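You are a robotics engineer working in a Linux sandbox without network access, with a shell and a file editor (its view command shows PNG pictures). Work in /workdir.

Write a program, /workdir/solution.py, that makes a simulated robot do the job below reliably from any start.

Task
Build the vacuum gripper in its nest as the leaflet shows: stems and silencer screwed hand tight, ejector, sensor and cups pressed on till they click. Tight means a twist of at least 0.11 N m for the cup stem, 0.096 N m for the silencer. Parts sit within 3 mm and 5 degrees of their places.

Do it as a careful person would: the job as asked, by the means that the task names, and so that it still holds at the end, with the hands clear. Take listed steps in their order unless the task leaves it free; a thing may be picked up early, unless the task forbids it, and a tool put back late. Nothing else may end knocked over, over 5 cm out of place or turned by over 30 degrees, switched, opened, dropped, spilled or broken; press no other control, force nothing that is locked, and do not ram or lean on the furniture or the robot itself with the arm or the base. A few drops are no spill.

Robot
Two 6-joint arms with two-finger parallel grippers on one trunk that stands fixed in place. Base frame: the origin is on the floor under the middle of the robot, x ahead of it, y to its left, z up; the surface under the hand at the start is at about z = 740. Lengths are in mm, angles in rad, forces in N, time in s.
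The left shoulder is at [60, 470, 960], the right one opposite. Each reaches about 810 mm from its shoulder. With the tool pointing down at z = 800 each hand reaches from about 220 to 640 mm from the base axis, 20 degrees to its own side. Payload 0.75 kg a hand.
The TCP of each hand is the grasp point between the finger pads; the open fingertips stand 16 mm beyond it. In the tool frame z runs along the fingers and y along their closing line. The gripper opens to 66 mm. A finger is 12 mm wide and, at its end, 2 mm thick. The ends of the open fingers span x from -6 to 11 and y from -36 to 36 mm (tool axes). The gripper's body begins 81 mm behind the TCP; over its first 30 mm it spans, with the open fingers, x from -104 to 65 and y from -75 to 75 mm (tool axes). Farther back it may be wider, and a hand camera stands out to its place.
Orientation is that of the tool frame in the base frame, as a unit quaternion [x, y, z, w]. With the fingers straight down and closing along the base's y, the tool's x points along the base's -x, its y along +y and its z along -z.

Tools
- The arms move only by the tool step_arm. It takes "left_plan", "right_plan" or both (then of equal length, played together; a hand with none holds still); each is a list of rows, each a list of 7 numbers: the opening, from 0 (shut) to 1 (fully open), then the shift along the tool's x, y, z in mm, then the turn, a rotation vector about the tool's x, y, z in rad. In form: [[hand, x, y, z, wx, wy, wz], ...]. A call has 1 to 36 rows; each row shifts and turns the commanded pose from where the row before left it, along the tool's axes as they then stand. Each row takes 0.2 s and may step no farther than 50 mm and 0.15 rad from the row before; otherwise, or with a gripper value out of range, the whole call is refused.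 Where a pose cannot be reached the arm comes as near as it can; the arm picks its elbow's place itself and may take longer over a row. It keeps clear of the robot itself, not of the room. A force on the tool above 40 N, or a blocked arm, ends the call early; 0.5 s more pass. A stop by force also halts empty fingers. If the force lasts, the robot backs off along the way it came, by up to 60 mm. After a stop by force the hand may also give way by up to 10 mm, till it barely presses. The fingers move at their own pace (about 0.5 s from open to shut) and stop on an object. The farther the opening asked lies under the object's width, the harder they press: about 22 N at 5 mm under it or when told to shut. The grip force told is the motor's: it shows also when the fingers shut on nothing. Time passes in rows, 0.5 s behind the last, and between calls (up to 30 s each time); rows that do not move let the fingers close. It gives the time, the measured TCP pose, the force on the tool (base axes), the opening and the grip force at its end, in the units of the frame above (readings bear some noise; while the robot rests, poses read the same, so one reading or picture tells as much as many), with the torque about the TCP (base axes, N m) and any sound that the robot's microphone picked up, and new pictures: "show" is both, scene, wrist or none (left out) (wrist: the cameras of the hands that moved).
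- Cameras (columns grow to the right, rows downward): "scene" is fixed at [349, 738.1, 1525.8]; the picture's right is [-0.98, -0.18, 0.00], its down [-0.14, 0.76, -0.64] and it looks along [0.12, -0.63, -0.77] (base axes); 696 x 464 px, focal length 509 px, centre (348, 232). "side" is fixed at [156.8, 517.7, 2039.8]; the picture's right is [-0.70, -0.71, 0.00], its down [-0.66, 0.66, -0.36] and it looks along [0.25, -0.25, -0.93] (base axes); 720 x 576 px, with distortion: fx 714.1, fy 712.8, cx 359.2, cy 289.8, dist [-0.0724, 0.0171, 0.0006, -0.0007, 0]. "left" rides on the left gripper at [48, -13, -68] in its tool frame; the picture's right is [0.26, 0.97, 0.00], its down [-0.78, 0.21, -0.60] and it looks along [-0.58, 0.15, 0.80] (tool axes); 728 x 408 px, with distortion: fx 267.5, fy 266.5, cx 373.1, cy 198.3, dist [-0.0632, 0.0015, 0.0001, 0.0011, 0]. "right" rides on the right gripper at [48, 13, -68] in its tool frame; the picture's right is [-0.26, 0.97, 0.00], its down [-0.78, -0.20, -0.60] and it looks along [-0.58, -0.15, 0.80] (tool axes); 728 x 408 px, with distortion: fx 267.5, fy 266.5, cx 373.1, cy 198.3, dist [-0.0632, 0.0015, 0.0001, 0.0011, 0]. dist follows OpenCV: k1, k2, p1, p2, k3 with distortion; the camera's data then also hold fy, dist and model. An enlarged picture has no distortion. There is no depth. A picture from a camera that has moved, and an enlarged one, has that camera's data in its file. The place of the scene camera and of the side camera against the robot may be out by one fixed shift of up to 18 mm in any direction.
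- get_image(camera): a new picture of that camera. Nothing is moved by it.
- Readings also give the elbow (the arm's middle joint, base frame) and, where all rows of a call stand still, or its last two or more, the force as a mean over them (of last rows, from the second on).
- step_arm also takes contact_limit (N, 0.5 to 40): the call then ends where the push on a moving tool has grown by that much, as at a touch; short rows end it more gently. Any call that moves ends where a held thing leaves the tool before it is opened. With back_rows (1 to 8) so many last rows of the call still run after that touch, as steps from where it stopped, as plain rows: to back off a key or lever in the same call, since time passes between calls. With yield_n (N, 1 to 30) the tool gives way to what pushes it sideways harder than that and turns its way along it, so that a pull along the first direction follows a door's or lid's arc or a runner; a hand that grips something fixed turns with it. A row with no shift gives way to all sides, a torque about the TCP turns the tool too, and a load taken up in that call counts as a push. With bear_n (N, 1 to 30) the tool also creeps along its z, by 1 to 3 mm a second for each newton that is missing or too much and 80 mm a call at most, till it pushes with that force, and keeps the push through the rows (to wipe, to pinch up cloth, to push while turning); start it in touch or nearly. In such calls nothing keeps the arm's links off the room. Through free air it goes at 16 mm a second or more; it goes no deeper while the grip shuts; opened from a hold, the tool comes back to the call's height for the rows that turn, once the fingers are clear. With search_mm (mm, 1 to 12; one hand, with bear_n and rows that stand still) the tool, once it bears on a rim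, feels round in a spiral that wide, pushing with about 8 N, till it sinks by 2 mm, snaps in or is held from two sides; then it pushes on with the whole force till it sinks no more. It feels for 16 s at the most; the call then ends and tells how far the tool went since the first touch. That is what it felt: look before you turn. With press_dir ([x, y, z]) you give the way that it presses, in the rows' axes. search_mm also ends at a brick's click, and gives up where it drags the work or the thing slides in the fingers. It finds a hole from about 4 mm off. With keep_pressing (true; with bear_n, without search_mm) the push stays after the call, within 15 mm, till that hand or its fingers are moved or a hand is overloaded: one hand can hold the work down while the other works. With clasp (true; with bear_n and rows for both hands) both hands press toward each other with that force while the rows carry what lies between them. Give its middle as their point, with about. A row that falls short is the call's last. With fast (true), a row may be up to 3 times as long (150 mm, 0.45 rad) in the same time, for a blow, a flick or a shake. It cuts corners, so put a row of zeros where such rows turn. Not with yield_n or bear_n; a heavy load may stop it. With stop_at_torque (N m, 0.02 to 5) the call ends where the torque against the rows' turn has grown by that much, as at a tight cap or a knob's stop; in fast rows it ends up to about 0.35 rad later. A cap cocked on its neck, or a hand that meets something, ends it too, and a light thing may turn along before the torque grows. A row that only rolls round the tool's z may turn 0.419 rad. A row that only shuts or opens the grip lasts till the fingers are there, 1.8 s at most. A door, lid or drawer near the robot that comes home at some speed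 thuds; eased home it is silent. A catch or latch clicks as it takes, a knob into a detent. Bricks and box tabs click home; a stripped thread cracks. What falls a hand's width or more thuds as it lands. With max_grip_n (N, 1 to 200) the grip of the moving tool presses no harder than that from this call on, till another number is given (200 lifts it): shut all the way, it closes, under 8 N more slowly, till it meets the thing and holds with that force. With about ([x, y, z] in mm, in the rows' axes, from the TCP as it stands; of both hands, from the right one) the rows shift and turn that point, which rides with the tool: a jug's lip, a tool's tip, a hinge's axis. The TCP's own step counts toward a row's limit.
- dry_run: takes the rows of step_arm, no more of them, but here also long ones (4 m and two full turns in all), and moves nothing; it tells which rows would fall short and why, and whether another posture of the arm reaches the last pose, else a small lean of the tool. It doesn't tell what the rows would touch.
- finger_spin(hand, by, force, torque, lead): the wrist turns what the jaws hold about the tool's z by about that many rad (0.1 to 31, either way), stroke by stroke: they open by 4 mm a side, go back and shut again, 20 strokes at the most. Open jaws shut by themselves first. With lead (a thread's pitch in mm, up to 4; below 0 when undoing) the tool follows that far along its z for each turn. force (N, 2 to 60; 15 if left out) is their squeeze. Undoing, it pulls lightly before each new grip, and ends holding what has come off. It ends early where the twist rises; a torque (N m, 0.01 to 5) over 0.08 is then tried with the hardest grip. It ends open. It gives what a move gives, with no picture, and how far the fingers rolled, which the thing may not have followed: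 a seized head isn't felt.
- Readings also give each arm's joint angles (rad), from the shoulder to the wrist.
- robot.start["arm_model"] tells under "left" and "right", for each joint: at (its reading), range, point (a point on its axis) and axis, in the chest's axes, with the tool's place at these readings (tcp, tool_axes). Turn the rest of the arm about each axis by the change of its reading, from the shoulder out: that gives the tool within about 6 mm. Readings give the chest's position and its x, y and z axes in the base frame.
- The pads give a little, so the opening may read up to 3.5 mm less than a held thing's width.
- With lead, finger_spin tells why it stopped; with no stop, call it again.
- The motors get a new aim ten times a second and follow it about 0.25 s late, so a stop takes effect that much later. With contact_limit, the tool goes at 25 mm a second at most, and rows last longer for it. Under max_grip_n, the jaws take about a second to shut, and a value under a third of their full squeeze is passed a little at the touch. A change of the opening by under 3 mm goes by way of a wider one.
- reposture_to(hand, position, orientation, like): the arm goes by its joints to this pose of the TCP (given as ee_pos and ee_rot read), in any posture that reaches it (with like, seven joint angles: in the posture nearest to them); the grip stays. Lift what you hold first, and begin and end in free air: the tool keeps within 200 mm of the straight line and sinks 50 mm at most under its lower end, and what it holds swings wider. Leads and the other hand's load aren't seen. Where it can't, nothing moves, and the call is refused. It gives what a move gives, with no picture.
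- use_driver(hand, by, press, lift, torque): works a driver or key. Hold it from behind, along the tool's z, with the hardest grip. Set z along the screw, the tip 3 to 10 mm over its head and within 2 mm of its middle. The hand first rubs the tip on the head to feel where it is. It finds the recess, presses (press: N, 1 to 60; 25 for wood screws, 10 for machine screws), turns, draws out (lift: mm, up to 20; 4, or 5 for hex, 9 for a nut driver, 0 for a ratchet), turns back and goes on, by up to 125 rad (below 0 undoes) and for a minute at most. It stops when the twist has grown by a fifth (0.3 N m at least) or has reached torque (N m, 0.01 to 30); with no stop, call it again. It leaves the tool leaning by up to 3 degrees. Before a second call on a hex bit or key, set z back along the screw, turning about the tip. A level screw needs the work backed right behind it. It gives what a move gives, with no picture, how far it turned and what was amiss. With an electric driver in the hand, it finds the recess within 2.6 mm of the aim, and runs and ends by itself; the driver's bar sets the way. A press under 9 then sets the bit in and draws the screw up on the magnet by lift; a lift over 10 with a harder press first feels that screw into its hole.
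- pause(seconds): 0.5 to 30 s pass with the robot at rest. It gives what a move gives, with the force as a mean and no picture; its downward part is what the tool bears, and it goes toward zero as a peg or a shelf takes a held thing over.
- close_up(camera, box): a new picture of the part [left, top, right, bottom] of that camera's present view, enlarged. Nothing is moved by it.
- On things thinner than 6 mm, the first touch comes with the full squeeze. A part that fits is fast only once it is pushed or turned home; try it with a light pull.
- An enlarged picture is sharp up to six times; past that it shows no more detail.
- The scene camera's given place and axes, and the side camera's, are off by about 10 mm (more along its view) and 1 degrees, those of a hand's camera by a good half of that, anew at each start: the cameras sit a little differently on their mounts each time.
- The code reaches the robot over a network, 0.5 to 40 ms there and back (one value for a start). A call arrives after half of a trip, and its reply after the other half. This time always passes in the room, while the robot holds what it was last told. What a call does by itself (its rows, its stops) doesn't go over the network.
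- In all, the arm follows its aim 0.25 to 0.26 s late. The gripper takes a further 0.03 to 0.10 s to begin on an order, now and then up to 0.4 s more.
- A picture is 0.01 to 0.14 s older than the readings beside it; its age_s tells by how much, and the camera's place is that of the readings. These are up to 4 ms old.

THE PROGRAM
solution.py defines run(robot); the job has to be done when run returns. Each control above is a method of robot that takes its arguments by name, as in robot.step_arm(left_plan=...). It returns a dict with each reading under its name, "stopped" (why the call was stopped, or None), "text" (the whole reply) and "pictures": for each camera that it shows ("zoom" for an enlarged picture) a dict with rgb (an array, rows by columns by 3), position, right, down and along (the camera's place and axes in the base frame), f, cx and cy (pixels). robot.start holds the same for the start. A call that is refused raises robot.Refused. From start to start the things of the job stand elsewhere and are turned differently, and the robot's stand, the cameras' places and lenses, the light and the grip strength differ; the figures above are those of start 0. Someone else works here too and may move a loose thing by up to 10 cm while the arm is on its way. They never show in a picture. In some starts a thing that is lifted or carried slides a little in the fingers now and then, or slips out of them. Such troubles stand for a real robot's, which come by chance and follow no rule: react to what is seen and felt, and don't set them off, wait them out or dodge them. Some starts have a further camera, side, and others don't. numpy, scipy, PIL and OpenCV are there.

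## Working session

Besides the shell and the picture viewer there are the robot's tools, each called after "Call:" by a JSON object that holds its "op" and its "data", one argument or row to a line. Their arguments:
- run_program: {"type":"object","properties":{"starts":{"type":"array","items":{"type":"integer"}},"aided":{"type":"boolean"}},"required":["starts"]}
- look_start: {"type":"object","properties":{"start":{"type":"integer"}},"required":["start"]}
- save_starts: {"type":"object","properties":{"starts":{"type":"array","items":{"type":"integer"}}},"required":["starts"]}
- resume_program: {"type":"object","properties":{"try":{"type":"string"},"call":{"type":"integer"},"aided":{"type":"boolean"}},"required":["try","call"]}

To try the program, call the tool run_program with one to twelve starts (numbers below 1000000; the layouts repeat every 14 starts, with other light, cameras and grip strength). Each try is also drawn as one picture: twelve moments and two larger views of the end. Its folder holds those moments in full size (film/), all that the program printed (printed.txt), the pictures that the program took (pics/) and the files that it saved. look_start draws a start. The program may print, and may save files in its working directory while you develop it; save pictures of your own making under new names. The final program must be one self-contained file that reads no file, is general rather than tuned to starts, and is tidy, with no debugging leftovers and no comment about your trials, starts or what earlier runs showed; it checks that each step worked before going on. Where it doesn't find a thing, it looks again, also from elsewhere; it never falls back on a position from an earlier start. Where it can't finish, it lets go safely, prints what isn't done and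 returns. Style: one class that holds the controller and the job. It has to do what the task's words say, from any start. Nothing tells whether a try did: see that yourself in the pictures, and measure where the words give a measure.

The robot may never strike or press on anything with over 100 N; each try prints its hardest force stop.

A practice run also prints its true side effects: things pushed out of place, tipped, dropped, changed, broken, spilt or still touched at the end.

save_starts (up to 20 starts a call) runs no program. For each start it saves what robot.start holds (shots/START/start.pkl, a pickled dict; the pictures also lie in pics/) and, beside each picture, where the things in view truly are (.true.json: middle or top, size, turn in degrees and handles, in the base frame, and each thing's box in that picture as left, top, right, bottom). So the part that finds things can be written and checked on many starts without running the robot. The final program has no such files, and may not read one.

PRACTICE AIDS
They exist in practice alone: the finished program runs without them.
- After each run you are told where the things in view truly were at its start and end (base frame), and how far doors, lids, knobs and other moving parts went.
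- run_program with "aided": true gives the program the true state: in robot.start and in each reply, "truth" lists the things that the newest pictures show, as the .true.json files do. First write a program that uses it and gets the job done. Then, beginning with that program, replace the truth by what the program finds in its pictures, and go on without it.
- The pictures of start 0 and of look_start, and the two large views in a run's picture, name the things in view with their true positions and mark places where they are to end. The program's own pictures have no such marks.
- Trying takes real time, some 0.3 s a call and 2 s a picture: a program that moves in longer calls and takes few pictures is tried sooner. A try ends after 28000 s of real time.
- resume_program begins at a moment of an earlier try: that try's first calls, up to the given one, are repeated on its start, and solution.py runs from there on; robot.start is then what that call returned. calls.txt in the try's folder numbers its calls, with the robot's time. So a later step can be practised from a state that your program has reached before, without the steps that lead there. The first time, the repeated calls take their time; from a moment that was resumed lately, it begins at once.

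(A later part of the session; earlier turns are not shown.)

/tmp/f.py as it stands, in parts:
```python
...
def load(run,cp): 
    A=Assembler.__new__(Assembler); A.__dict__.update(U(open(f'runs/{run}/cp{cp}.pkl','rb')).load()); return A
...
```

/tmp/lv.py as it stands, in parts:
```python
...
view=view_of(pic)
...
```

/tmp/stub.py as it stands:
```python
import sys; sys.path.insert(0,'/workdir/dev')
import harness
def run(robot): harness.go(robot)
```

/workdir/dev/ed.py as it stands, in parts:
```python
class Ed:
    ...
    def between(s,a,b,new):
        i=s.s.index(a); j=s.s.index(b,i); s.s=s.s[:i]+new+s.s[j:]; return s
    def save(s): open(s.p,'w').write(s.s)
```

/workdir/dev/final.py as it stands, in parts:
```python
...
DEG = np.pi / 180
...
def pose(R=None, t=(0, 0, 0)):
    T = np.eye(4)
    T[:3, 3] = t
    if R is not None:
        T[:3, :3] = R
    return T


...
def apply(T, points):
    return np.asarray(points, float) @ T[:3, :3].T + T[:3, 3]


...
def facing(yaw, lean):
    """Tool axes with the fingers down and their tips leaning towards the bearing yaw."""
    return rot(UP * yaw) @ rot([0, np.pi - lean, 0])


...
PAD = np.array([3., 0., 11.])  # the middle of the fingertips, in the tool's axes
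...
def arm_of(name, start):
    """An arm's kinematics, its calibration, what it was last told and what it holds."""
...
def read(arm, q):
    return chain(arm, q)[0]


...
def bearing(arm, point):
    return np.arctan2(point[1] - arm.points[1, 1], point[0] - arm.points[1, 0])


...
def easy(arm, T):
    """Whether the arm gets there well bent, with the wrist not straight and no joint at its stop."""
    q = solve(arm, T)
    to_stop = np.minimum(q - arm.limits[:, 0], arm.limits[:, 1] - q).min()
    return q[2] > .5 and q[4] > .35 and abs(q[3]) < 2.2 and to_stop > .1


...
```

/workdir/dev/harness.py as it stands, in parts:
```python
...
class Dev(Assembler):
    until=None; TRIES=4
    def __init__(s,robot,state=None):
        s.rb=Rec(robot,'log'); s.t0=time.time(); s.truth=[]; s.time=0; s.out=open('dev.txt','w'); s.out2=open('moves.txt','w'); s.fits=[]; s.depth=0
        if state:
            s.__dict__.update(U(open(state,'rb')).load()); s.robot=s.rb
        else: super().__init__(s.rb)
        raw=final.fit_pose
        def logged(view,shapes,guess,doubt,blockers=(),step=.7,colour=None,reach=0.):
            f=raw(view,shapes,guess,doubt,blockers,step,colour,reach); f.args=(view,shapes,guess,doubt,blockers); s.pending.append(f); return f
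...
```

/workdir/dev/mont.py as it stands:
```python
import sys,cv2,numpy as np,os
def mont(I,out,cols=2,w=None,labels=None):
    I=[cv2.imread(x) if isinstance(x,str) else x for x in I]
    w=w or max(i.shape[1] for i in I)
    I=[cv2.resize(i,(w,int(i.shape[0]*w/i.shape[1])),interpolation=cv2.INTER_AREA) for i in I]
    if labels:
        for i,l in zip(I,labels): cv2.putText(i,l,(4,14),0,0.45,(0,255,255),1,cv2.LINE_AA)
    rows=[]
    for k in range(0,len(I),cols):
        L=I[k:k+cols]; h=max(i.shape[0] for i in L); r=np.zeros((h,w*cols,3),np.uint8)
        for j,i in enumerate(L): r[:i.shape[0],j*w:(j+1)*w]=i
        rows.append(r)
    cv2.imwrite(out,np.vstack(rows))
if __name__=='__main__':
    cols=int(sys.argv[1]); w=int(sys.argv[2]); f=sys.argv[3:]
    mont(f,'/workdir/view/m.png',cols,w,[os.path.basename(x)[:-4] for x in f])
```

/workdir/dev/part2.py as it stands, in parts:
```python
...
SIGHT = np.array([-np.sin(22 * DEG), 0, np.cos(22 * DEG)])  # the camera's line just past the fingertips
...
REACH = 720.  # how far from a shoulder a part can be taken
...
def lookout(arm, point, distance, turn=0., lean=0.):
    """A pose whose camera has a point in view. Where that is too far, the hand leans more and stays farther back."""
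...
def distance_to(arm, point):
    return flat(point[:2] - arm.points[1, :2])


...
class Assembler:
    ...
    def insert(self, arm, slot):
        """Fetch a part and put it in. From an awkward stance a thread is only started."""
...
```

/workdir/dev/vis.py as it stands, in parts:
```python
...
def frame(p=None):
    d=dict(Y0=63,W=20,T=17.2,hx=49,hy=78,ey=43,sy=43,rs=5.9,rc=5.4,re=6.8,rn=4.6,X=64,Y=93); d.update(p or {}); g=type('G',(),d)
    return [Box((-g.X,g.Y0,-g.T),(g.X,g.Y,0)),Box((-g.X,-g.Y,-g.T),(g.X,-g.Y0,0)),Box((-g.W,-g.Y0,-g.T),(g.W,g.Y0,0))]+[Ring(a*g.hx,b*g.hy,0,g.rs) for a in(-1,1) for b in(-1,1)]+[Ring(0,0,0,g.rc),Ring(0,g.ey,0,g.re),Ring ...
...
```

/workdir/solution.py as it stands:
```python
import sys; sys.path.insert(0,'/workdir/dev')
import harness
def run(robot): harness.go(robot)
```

```bash
cd /workdir; cp /tmp/stub.py solution.py; cat > /tmp/lk.py <<'E'
import sys; sys.path.insert(0,'/workdir/dev')
from dbg import *
st=pickle.load(open('/workdir/shots/0/start.pkl','rb'))
for name in ('left','right'):
    arm=arm_of(name,st)
    for c in ((524,150),(574,150),(574,100),(524,200),(578,158),(600,128),(600,200),(624,100)):
        out=[]
        for d,t,l in [(300,0,0),(200, 45, 10), (220, -45, 25), (230, 0, 35), (260, 20, 0), (260, -20, 15)]:
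            s=''
            for v in (0,17.5,-17.5):
                try: T=lookout(arm,np.array([*c,794.]),d,(t+v)*DEG,l*DEG); s+='.'
                except RuntimeError: s+='X'
            out.append(s)
        print(name,c,out)
E
python3 /tmp/lk.py; python3 - <<'E'
import cv2,numpy as np,glob
F=sorted(glob.glob('/workdir/runs/038_start25/pics/*.png'),key=lambda f:int(f.split('/')[-1].split('_')[0]))
F=[f for f in F if not f.split('/')[-1].startswith('000') and 'zoom' not in f][:4]
print(F)
ims=[cv2.resize(cv2.imread(f),(620,380)) for f in F]
cv2.imwrite('/tmp/m.png',np.vstack([np.hstack(ims[:2]),np.hstack(ims[2:])]))
E
```

```text
left (524, 150) ['...', '...', '...', '...', '...', '...']
left (574, 150) ['...', '...', '...', '...', '...', '...']
left (574, 100) ['...', '...', '...', '...', '...', '...']
left (524, 200) ['...', '...', '...', '...', '...', '...']
left (578, 158) ['...', '...', '...', '...', '...', '...']
left (600, 128) ['...', '...', '...', '...', '...', '...']
left (600, 200) ['...', '...', '...', '...', '...', '...']
left (624, 100) ['...', '...', '...', '...', '...', '...']
right (524, 150) ['...', '...', '...', '...', '...', '...']
right (574, 150) ['...', '...', '...', '...', '...', '...']
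right (574, 100) ['...', '...', '...', '...', '...', '...']
right (524, 200) ['...', '...', '...', '...', '...', '...']
right (578, 158) ['...', '...', '...', '...', '...', '...']
right (600, 128) ['...', '...', '...', '...', '...', '...']
right (600, 200) ['...', '...', '...', '...', '...', '...']
right (624, 100) ['...', '...', '...', '...', '...', '...']
['/workdir/runs/038_start25/pics/003_scene.png', '/workdir/runs/038_start25/pics/006_left.png', '/workdir/runs/038_start25/pics/011_left.png', '/workdir/runs/038_start25/pics/014_left.png']
```

View /tmp/m.png

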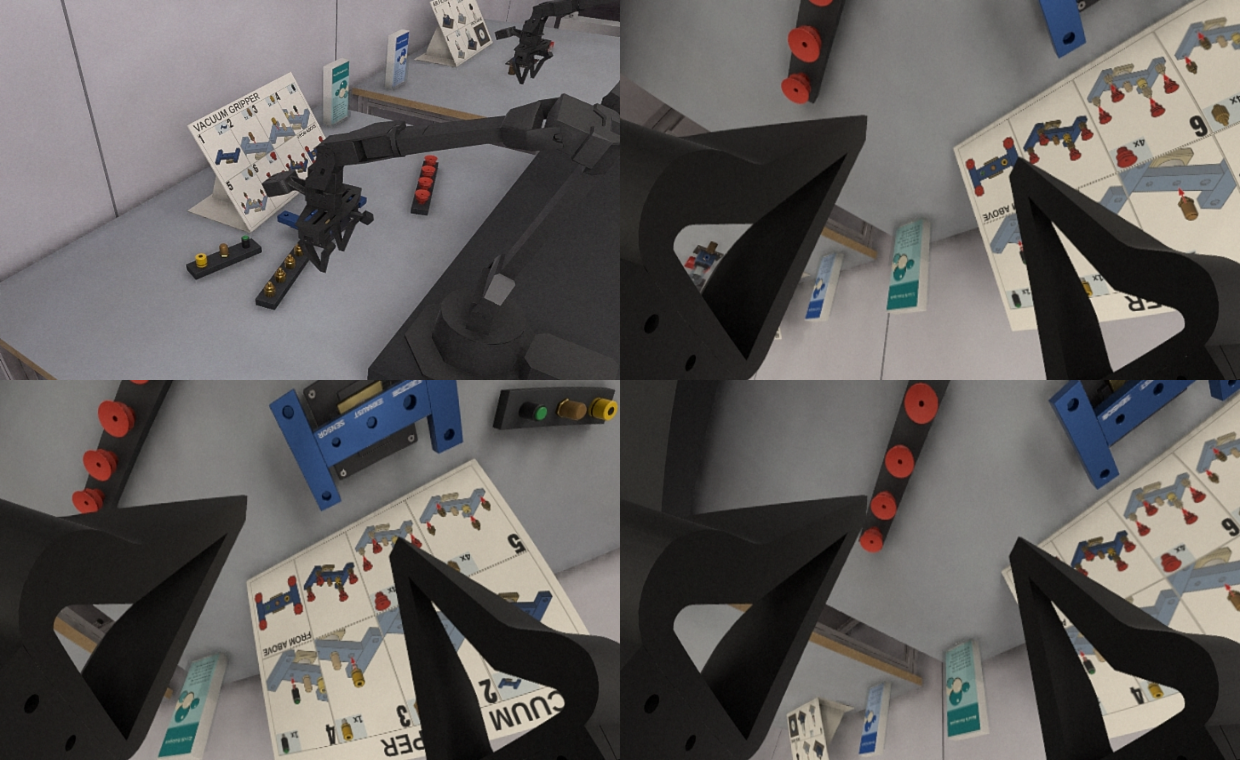

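```bash
cd /workdir/dev; cp part1.py part1_v40.py; cp part2.py part2_v40.py; cat > /tmp/lk.py <<'E'
import sys; sys.path.insert(0,'/workdir/dev')
from dbg import *
rng=np.random.default_rng(0)
bad=0;n=0;far=[]
for sn in (0,4,7,1003):
  st=pickle.load(open(f'/workdir/shots/{sn}/start.pkl','rb'))
  for name in ('left','right'):
    arm=arm_of(name,st)
    for k in range(12):
        arm.offsets=rng.normal(size=6)*np.array([.2,.3,.3,3,1.5,3])*DEG
        for c in ((524,150),(574,150),(574,100),(524,200),(578,158),(600,128)):
          for d,t,l in [(300,0,0),(200, 45, 10), (220, -45, 25), (230, 0, 35), (260, 20, 0), (260, -20, 15),(175,0,20)]:
            n+=1
            try: T=lookout(arm,np.array([*c,794.]),d,(t+rng.choice([0,17.5,-17.5]))*DEG,l*DEG); far.append(np.linalg.norm(apply(T,arm.drawn_mount[:3,3])-[*c,794])-d)
            except RuntimeError: bad+=1
print('frame',bad,n,np.percentile(far,[50,90,100]))
bad=[];n=0;low=999
for name in ('left','right'):
    arm=arm_of(name,st)
    for x in range(175,800,25):
        for y in range(-900,900,25):
            p=np.array([x,y,758.])
            if distance_to(arm,p)<REACH+30:
                arm.offsets=rng.normal(size=6)*np.array([.2,.3,.3,3,1.5,3])*DEG
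                n+=1
                try: T=lookout(arm,p,290,rng.choice([0,35,-35])*DEG); low=min(low,apply(T,PAD)[2])
                except RuntimeError: bad.append((name,x,y,int(distance_to(arm,p))))
print('table',len(bad),n,bad[:12],low)
E
python3 /tmp/lk.py
cat > /tmp/e1.py <<'E'
from ed import Ed
e=Ed('part2.py')
e.between('''    """A pose whose camera has a point in view.''',"    raise RuntimeError('the hand cannot look there')",'''    """A pose whose camera has a point in view. Where that is awkward, the hand leans otherwise and stays back."""
    for step, sense in product(range(30), (1, -1)):
        R = facing(bearing(arm, point) + turn * .96 ** step, np.clip(lean + sense * step * 3 * DEG, 0, 40 * DEG))
        T = pose(R, point - R @ (arm.drawn_mount[:3, 3] + (distance + 6 * step) * SIGHT))
        if easy(arm, T):
            return T
''')
e.save()
E
cat ed.py; PYTHONPATH=. python3 /tmp/e1.py; cd ..; bash dev/build.sh; grep -n -A11 "^def lookout" dev/final.py; python3 /tmp/lk.py; python3 /tmp/lv.py runs/038_start25; python3 /tmp/lv.py runs/038_start18
```

```text
frame 6 4032 [  6.  54. 174.]
table 0 1977 [] 941.8581162925781
class Ed:
    def __init__(s,p): s.p='/workdir/dev/'+p; s.s=open(s.p).read()
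    def __call__(s,a,b,n=1):
        c=s.s.count(a); assert c>=1 and (n==0 or c==n),(c,a); s.s=s.s.replace(a,b); return s
    def between(s,a,b,new):
        i=s.s.index(a); j=s.s.index(b,i); s.s=s.s[:i]+new+s.s[j:]; return s
    def save(s): open(s.p,'w').write(s.s)
715:def lookout(arm, point, distance, turn=0., lean=0.):
716-    """A pose whose camera has a point in view. Where that is awkward, the hand leans otherwise and stays back."""
717-    for step, sense in product(range(30), (1, -1)):
718-        R = facing(bearing(arm, point) + turn * .96 ** step, np.clip(lean + sense * step * 3 * DEG, 0, 40 * DEG))
719-        T = pose(R, point - R @ (arm.drawn_mount[:3, 3] + (distance + 6 * step) * SIGHT))
720-        if easy(arm, T):
721-            return T
722-    raise RuntimeError('the hand cannot look there')
723-
724-
725-def patches(view, eye, colour, z):
726-    """Patches of a colour, of a part's size and not printed on paper, as they would lie at the height z."""
frame 0 4032 [ 6. 54. 96.]
table 0 1977 [] 941.8581162925781
4 0.973404255319149 544 [0.4 -0.9 -0.2 0.3 -0.3 -0.3]
8 0.973404255319149 541 [0.4 -0.9 -0.1 0.5 -0.4 -0.2]
12 0.9735449735449735 541 [0.4 -0.9 -0.1 0.5 -0.4 -0.3]
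0.801948051948052 749 [0.1 -1.3 0.3 1.1 -0.6 -0.1]
4 0.9943820224719101 504 [-0.3 -1.7 0.1 1.1 -0.5 0.3]
8 0.41621621621621624 311 [2.0 -2.0 1.7 2.4 0.2 0.1]
12 0.40425531914893614 314 [2.0 -2.1 1.8 2.6 -0.1 0.2]
0.4397590361445783 440 [1.4 -2.3 2.5 3.3 0.5 -0.0]
```

```bash
cd /workdir/dev; cat > /tmp/e1.py <<'E'
from ed import Ed
e=Ed('part2.py')
e("    TRIES = 6\n","    VARIETY = np.array([0, 0, 35, -35, 15, -15, 0, 25]) * DEG  # one for each try at a piece of work\n")
e("""        for attempt in range(self.TRIES):
            self.variety = (0, 0, 35, -35)[attempt % 4] * DEG
""","""        for attempt, turn in enumerate(self.VARIETY):
            self.variety = turn
""")
e("lookout(arm, arm.frame[:3, 3], 260))","lookout(arm, arm.frame[:3, 3], 260, self.variety))")
e.save()
E
PYTHONPATH=. python3 /tmp/e1.py; sed -i 's/until=None; TRIES=4/until=None/' harness.py; cd ..; bash dev/build.sh; python3 - <<'E'
import re
s=open('/workdir/dev/final.py').read()
print('triple blank lines',len(re.findall(r'\n{4,}',s)), 'max col',max(map(len,s.split('\n'))))
E
cat dev/build.sh; tail -c 200 dev/part1.py | cat -A | tail -4; head -3 dev/part2.py | cat -A
```

```text
triple blank lines 1 max col 120
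#!/bin/bash
cd /workdir; cat dev/part1.py dev/part2.py > dev/final.py; python3 -c "import sys; sys.path.insert(0,'dev'); import final"
$
    arm.offsets, arm.mount, arm.frame = unpack(least_squares(misses, start, x_scale=prior, max_nfev=20).x)$
$
$
$
# ---------------------------------------------------------------- finding parts and planning the hand's place$
$
```

```bash
cd /workdir; python3 - <<'E'
p='/workdir/dev/part1.py'; s=open(p).read().rstrip('\n')+'\n'; open(p,'w').write(s)
E
bash dev/build.sh; python3 /tmp/lint.py; grep -c "" dev/final.py; grep -n -E "open\(|import " dev/final.py; cp dev/final.py solution.py; cp dev/final.py dev/frozen_1.py; md5sum solution.py
```

```text
undefined set()
unused {'_', '__init__'}
self? set()
fields never read {'blue', 'warm', 'dark', 'green', 'white', 'red'}
1568
1567
8:from contextlib import suppress
9:from itertools import islice, product
10:from types import SimpleNamespace as Record
12:import cv2
13:import numpy as np
14:from scipy.ndimage import gaussian_filter1d, minimum_filter1d
15:from scipy.optimize import least_squares
16:from scipy.spatial import ConvexHull
17:from scipy.spatial.transform import Rotation
c98fcac58d793522a9b06a57319be9dc  solution.py
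```

Call:
{"op": "run_program", "data": {
  "starts": [22]
}}

```text
start 22: the program ran to its end; ended at 1387 s after 981 calls; force stops 0; side effects: none; picture: runs/041_start22/film.png
truly, at the start (base frame, mm): silencer middle [596.0, 383.0, 770.0], turned -89.0 degrees; ejector cartridge middle [594.0, 437.0, 764.0], turned -89.0 degrees; vacuum sensor middle [597.0, 329.0, 766.0], turned -89.0 degrees; cup stem middle [496.0, 443.0, 771.0], turned -103.0 degrees; cup stem middle [485.0, 397.0, 771.0], turned -103.0 degrees; cup stem middle [474.0, 350.0, 771.0], turned -103.0 degrees; cup stem middle [463.0, 303.0, 771.0], turned -103.0 degrees; suction cup middle [506.0, -37.0, 773.0], turned -103.0 degrees; suction cup middle [491.0, -101.0, 773.0], turned -103.0 degrees; suction cup middle [476.0, -166.0, 773.0], turned -103.0 degrees; suction cup middle [462.0, -230.0, 773.0], turned -103.0 degrees; cup holder middle [484.0, -134.0, 752.0], turned -103.0 degrees; gripper frame middle [574.0, 150.0, 771.0], turned -90.0 degrees; stem holder middle [479.0, 373.0, 749.0], turned -103.0 degrees; fittings holder middle [596.0, 383.0, 749.0], turned -89.0 degrees
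truly, at the end (base frame, mm): silencer middle [574.0, 150.0, 806.0], turned -109.0 degrees; ejector cartridge middle [574.0, 192.0, 800.0], turned -145.0 degrees; vacuum sensor middle [574.0, 106.0, 802.0], turned -144.0 degrees; cup stem middle [524.0, 72.0, 807.0], turned -110.0 degrees; cup stem middle [624.0, 227.0, 807.0], turned -157.0 degrees; cup stem middle [526.0, 228.0, 807.0], turned 33.0 degrees; cup stem middle [622.0, 71.0, 807.0], turned -67.0 degrees; suction cup middle [624.0, 227.0, 833.0], turned -58.0 degrees; suction cup middle [622.0, 71.0, 833.0], turned -40.0 degrees; suction cup middle [524.0, 72.0, 833.0], turned -67.0 degrees; suction cup middle [526.0, 228.0, 833.0], turned -50.0 degrees; stem holder middle [479.0, 374.0, 749.0], turned -103.0 degrees; fittings holder middle [596.0, 383.0, 749.0], turned -88.0 degrees
Trouble: the left arm stopped: the stem has left the fingers
The vacuum gripper is built.
```

View /workdir/runs/041_start22/film.png

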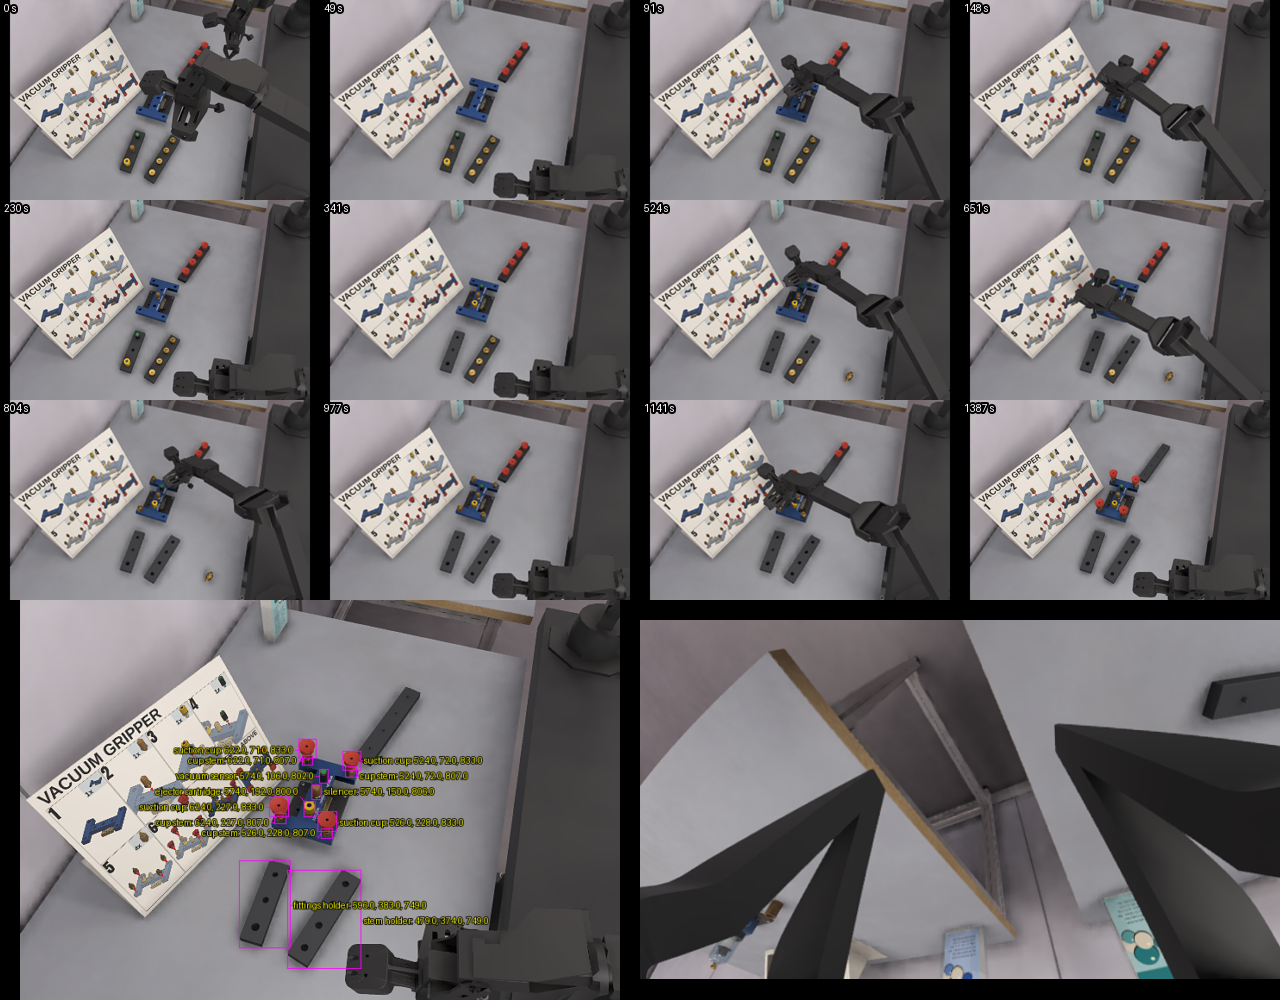

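```bash
cd /workdir; cat runs/041_start22/printed.txt; ls runs/041_start22; ls runs/041_start22/pics | wc -l
```

```text
Trouble: the left arm stopped: the stem has left the fingers
The vacuum gripper is built.
calls.txt
film
film.png
pics
printed.txt
solution.py
366
```

Call:
{"op": "run_program", "data": {
  "starts": [17]
}}

```text
start 17: the program ran to its end; ended at 1244 s after 920 calls; force stops 0; side effects: none; picture: runs/042_start17/film.png
truly, at the start (base frame, mm): silencer middle [550.0, 431.0, 770.0], turned -74.0 degrees; ejector cartridge middle [535.0, 483.0, 764.0], turned -74.0 degrees; vacuum sensor middle [565.0, 379.0, 766.0], turned -74.0 degrees; cup stem middle [381.0, 489.0, 771.0], turned -64.0 degrees; cup stem middle [402.0, 446.0, 771.0], turned -64.0 degrees; cup stem middle [424.0, 403.0, 771.0], turned -64.0 degrees; cup stem middle [445.0, 360.0, 771.0], turned -64.0 degrees; suction cup middle [608.0, -63.0, 773.0], turned -105.0 degrees; suction cup middle [591.0, -127.0, 773.0], turned -105.0 degrees; suction cup middle [574.0, -190.0, 773.0], turned -105.0 degrees; suction cup middle [557.0, -254.0, 773.0], turned -105.0 degrees; stem holder middle [413.0, 425.0, 749.0], turned -64.0 degrees; fittings holder middle [550.0, 431.0, 749.0], turned -74.0 degrees; gripper frame middle [524.0, 150.0, 771.0], turned -90.0 degrees
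truly, at the end (base frame, mm): silencer middle [524.0, 150.0, 806.0], turned -120.0 degrees; ejector cartridge middle [525.0, 193.0, 799.0], turned -121.0 degrees; vacuum sensor middle [523.0, 107.0, 802.0], turned -127.0 degrees; cup stem middle [476.0, 229.0, 807.0], turned -111.0 degrees; cup stem middle [574.0, 227.0, 807.0], turned -83.0 degrees; cup stem middle [474.0, 73.0, 807.0], turned -80.0 degrees; cup stem middle [572.0, 71.0, 807.0], turned -32.0 degrees; suction cup middle [572.0, 71.0, 833.0], turned -70.0 degrees; suction cup middle [474.0, 73.0, 833.0], turned -72.0 degrees; suction cup middle [574.0, 227.0, 833.0], turned -47.0 degrees; suction cup middle [476.0, 229.0, 833.0], turned -128.0 degrees; stem holder middle [413.0, 425.0, 749.0], turned -63.0 degrees; fittings holder middle [550.0, 431.0, 749.0], turned -74.0 degrees
Trouble: the cup is no longer there
The vacuum gripper is built.
```

View /workdir/runs/042_start17/film.png

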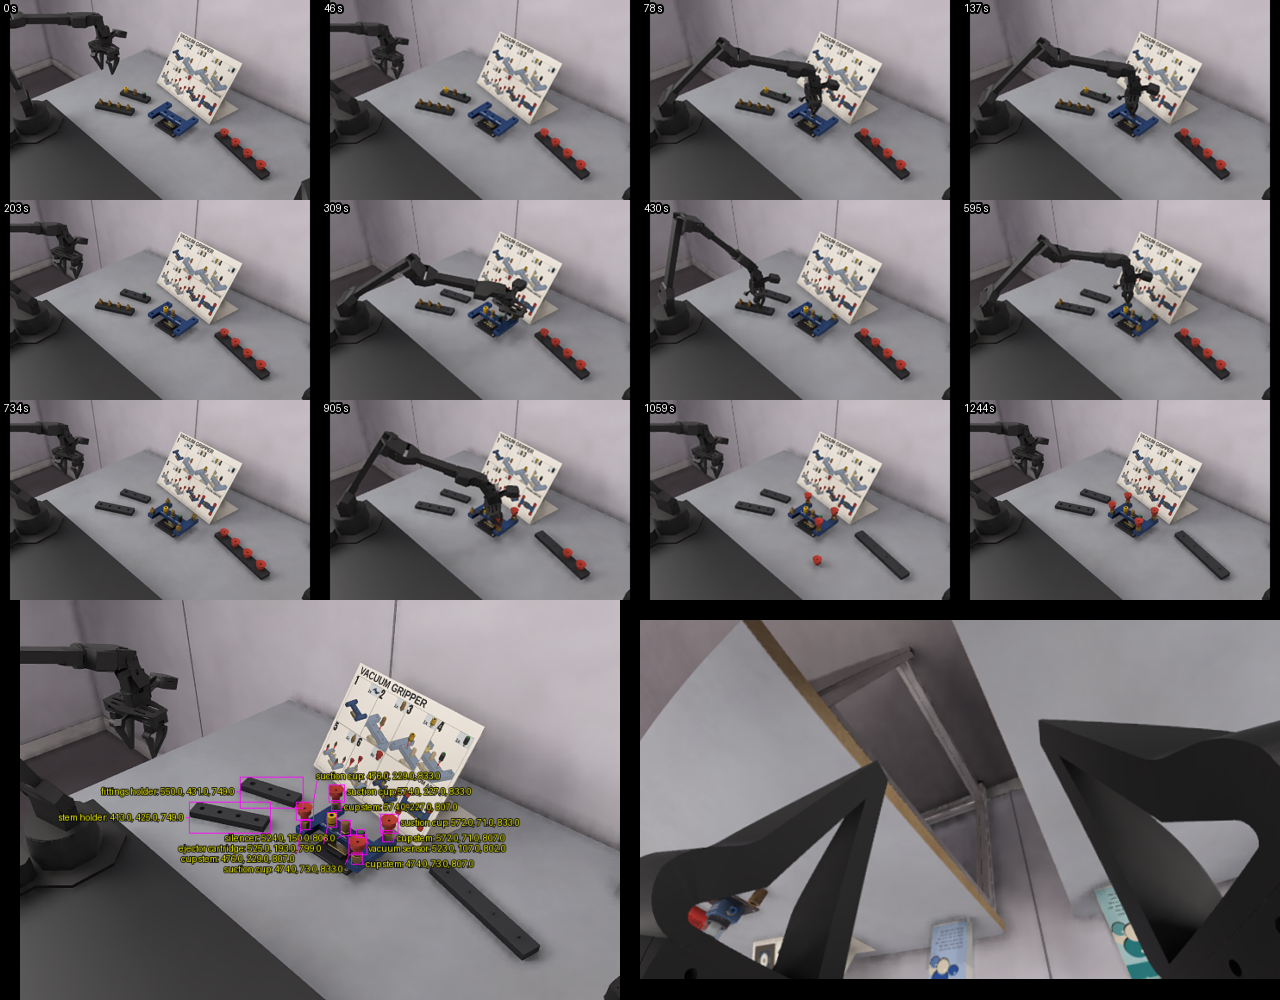

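```bash
cd /workdir; md5sum solution.py dev/frozen_1.py; cat runs/042_start17/printed.txt; python3 - <<'E'
import cv2,numpy as np,glob
F=sorted(glob.glob('/workdir/runs/042_start17/pics/*.png'),key=lambda f:int(f.split('/')[-1].split('_')[0]))
F=[f for f in F if int(f.split('/')[-1].split('_')[0])>560]
ims=[]
for f in F:
    i=cv2.resize(cv2.imread(f),(160,100)); cv2.putText(i,f.split('/')[-1][:-4],(2,12),0,.4,(0,255,255),1); ims.append(i)
while len(ims)%9: ims.append(ims[0]*0)
cv2.imwrite('/tmp/m.png',np.vstack([np.hstack(ims[k:k+9]) for k in range(0,len(ims),9)])); print(len(F))
E
```

```text
c98fcac58d793522a9b06a57319be9dc  solution.py
c98fcac58d793522a9b06a57319be9dc  dev/frozen_1.py
Trouble: the cup is no longer there
The vacuum gripper is built.
77
```

View /tmp/m.png

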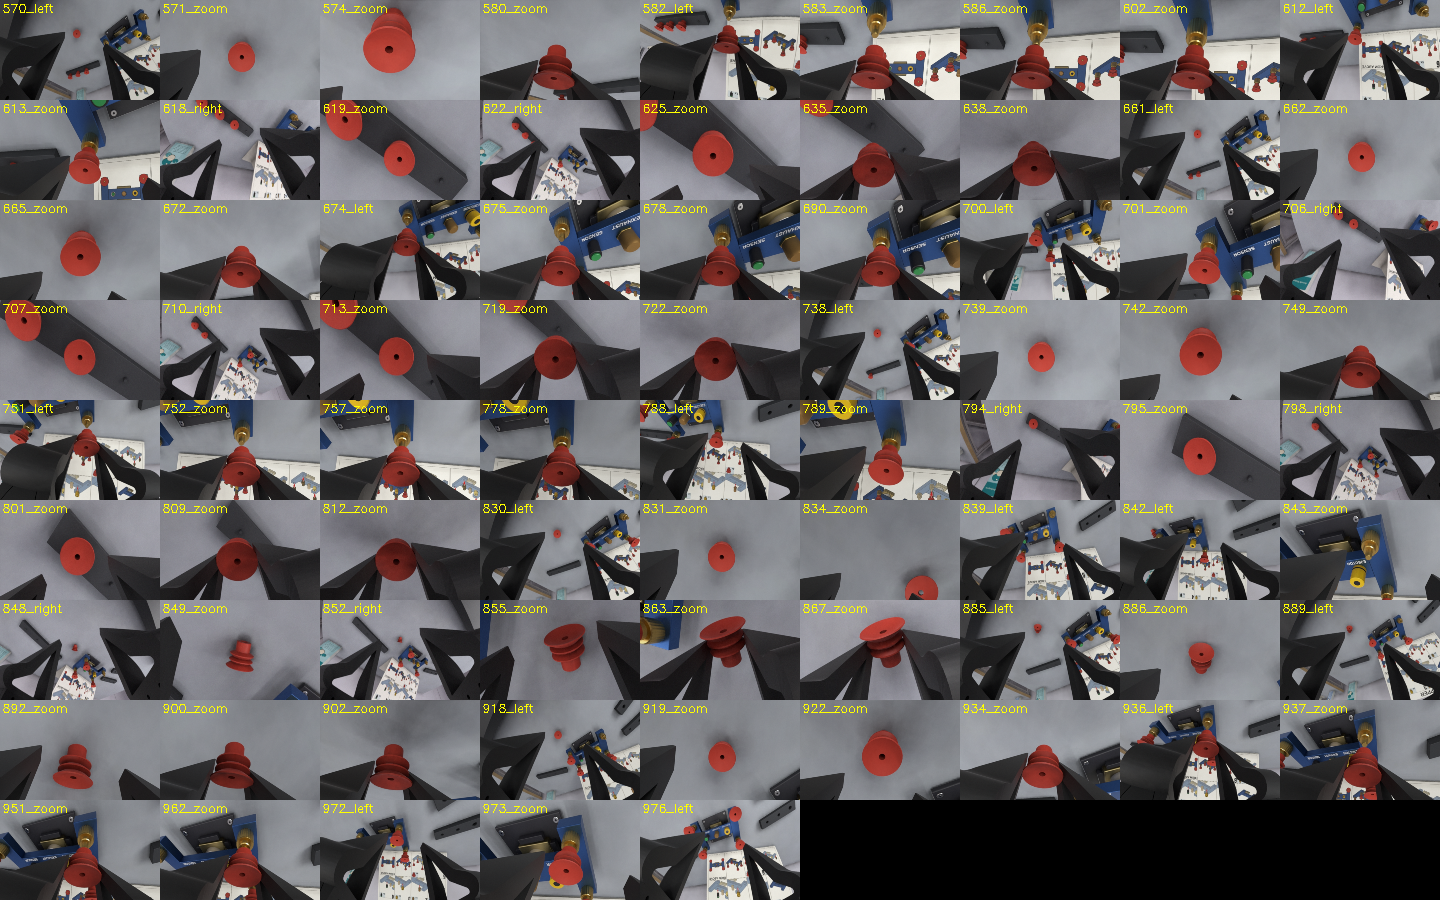

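Call:
{"op": "run_program", "data": {
  "starts": [20,23]
}}

```text
start 20: the program ran to its end; ended at 1133 s after 864 calls; force stops 0; side effects: none; picture: runs/043_start20/film.png
truly, at the start (base frame, mm): silencer middle [518.0, 381.0, 770.0], turned -76.0 degrees; ejector cartridge middle [505.0, 434.0, 764.0], turned -76.0 degrees; vacuum sensor middle [532.0, 329.0, 766.0], turned -76.0 degrees; cup stem middle [431.0, 435.0, 771.0], turned -98.0 degrees; cup stem middle [424.0, 388.0, 771.0], turned -98.0 degrees; cup stem middle [417.0, 340.0, 771.0], turned -98.0 degrees; cup stem middle [410.0, 293.0, 771.0], turned -98.0 degrees; suction cup middle [530.0, -70.0, 773.0], turned -75.0 degrees; suction cup middle [547.0, -134.0, 773.0], turned -75.0 degrees; suction cup middle [565.0, -198.0, 773.0], turned -75.0 degrees; suction cup middle [582.0, -261.0, 773.0], turned -75.0 degrees; stem holder middle [420.0, 364.0, 749.0], turned -98.0 degrees; gripper frame middle [524.0, 150.0, 771.0], turned -90.0 degrees; fittings holder middle [518.0, 381.0, 749.0], turned -76.0 degrees; cup holder middle [556.0, -166.0, 752.0], turned -75.0 degrees
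truly, at the end (base frame, mm): silencer middle [524.0, 150.0, 806.0], turned -102.0 degrees; ejector cartridge middle [525.0, 193.0, 800.0], turned -154.0 degrees; vacuum sensor middle [523.0, 107.0, 802.0], turned -64.0 degrees; cup stem middle [476.0, 229.0, 807.0], turned -124.0 degrees; cup stem middle [574.0, 227.0, 807.0], turned -69.0 degrees; cup stem middle [474.0, 73.0, 807.0], turned -84.0 degrees; cup stem middle [572.0, 71.0, 807.0], turned -152.0 degrees; suction cup middle [572.0, 71.0, 833.0], turned -37.0 degrees; suction cup middle [474.0, 73.0, 833.0], turned -43.0 degrees; suction cup middle [574.0, 227.0, 833.0], turned -28.0 degrees; suction cup middle [476.0, 229.0, 833.0], turned -27.0 degrees; stem holder middle [421.0, 364.0, 749.0], turned -98.0 degrees; fittings holder middle [517.0, 382.0, 749.0], turned -75.0 degrees
The vacuum gripper is built.

start 23: the program ran to its end; ended at 1038 s after 786 calls; force stops 0; side effects: none; picture: runs/043_start23/film.png
truly, at the start (base frame, mm): silencer middle [512.0, 382.0, 770.0], turned -76.0 degrees; ejector cartridge middle [498.0, 435.0, 764.0], turned -76.0 degrees; vacuum sensor middle [525.0, 330.0, 766.0], turned -76.0 degrees; cup stem middle [420.0, 441.0, 771.0], turned -100.0 degrees; cup stem middle [412.0, 394.0, 771.0], turned -100.0 degrees; cup stem middle [403.0, 347.0, 771.0], turned -100.0 degrees; cup stem middle [394.0, 300.0, 771.0], turned -100.0 degrees; suction cup middle [413.0, -42.0, 773.0], turned -79.0 degrees; suction cup middle [426.0, -107.0, 773.0], turned -79.0 degrees; suction cup middle [439.0, -171.0, 773.0], turned -79.0 degrees; suction cup middle [452.0, -236.0, 773.0], turned -79.0 degrees; cup holder middle [433.0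, -139.0, 752.0], turned -79.0 degrees; stem holder middle [407.0, 371.0, 749.0], turned -100.0 degrees; fittings holder middle [512.0, 382.0, 749.0], turned -76.0 degrees; gripper frame middle [524.0, 150.0, 771.0], turned -90.0 degrees
truly, at the end (base frame, mm): silencer middle [524.0, 150.0, 806.0], turned -80.0 degrees; ejector cartridge middle [525.0, 193.0, 800.0], turned -155.0 degrees; vacuum sensor middle [523.0, 107.0, 802.0], turned -65.0 degrees; cup stem middle [574.0, 227.0, 807.0], turned -127.0 degrees; cup stem middle [474.0, 73.0, 807.0], turned -80.0 degrees; cup stem middle [572.0, 71.0, 807.0], turned -38.0 degrees; cup stem middle [476.0, 229.0, 807.0], turned -104.0 degrees; suction cup middle [474.0, 73.0, 833.0], turned -68.0 degrees; suction cup middle [572.0, 71.0, 833.0], turned -27.0 degrees; suction cup middle [574.0, 227.0, 833.0], turned -30.0 degrees; suction cup middle [476.0, 229.0, 833.0], turned -16.0 degrees; stem holder middle [408.0, 371.0, 749.0], turned -100.0 degrees; fittings holder middle [511.0, 383.0, 749.0], turned -75.0 degrees
The vacuum gripper is built.
```

View /workdir/runs/043_start20/film.png

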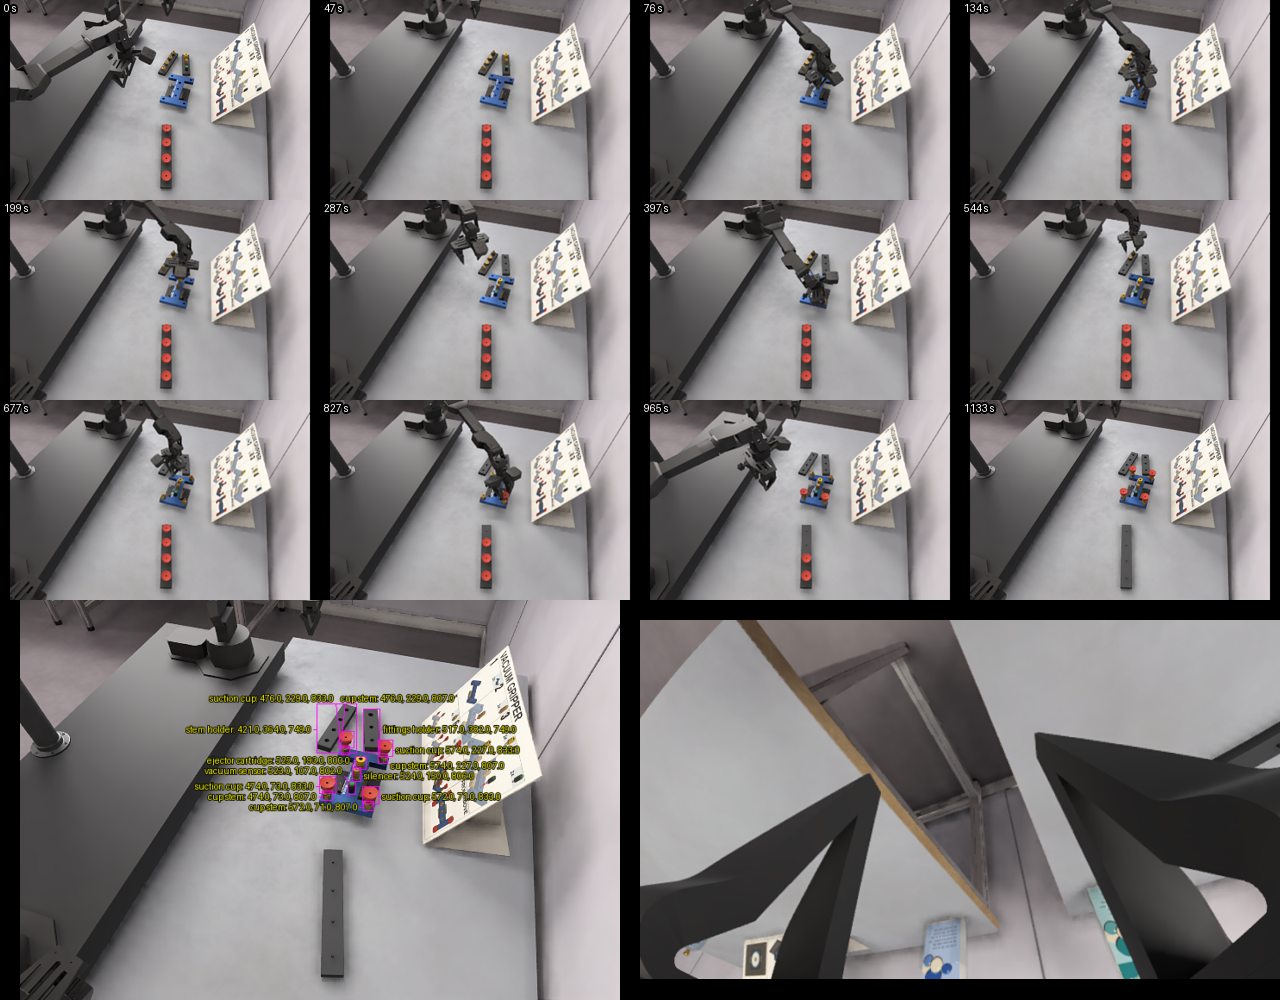

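View /workdir/runs/043_start23/film.png

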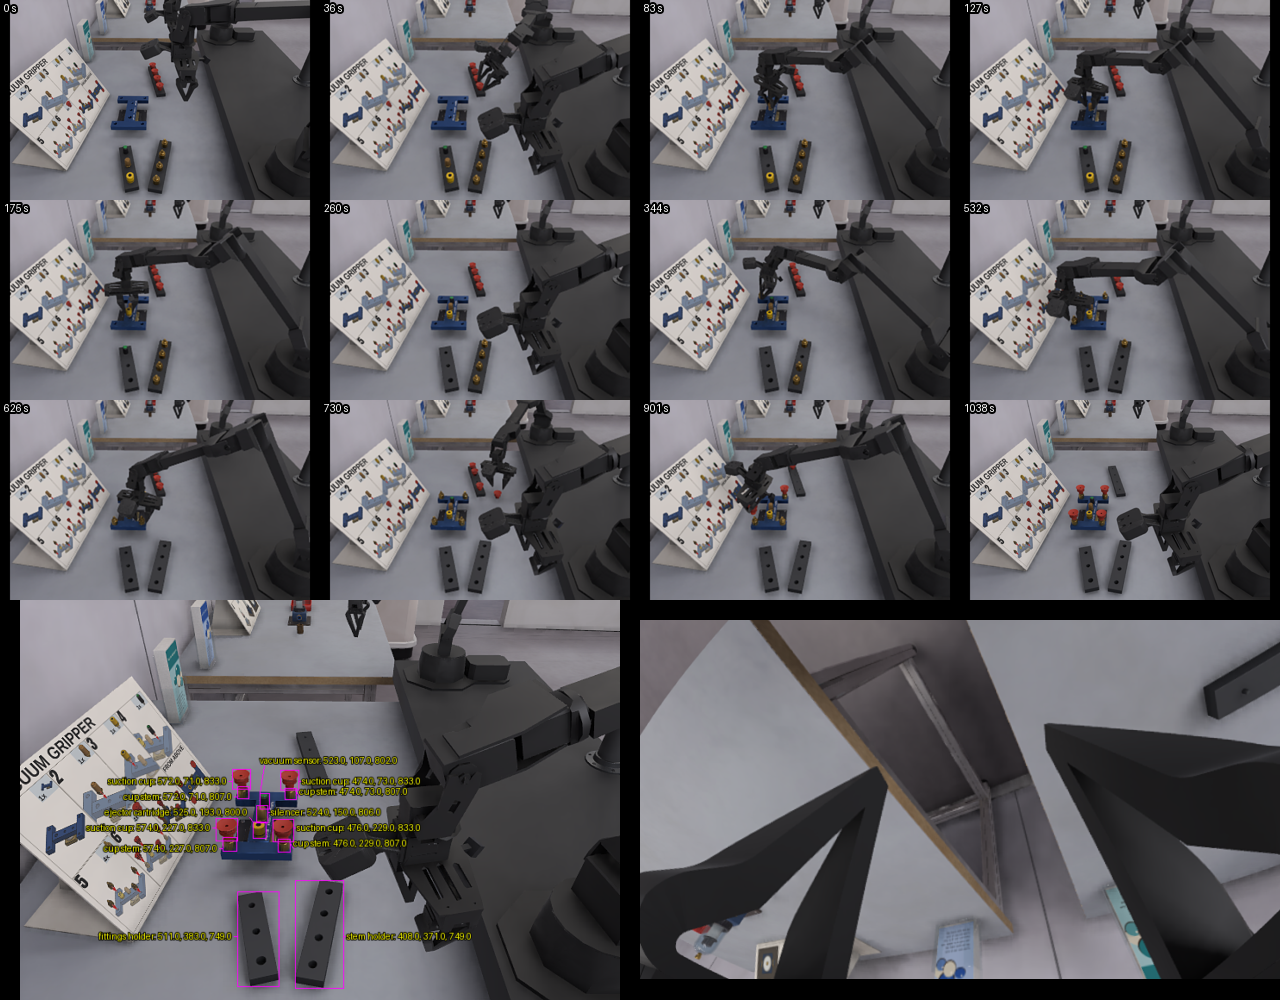

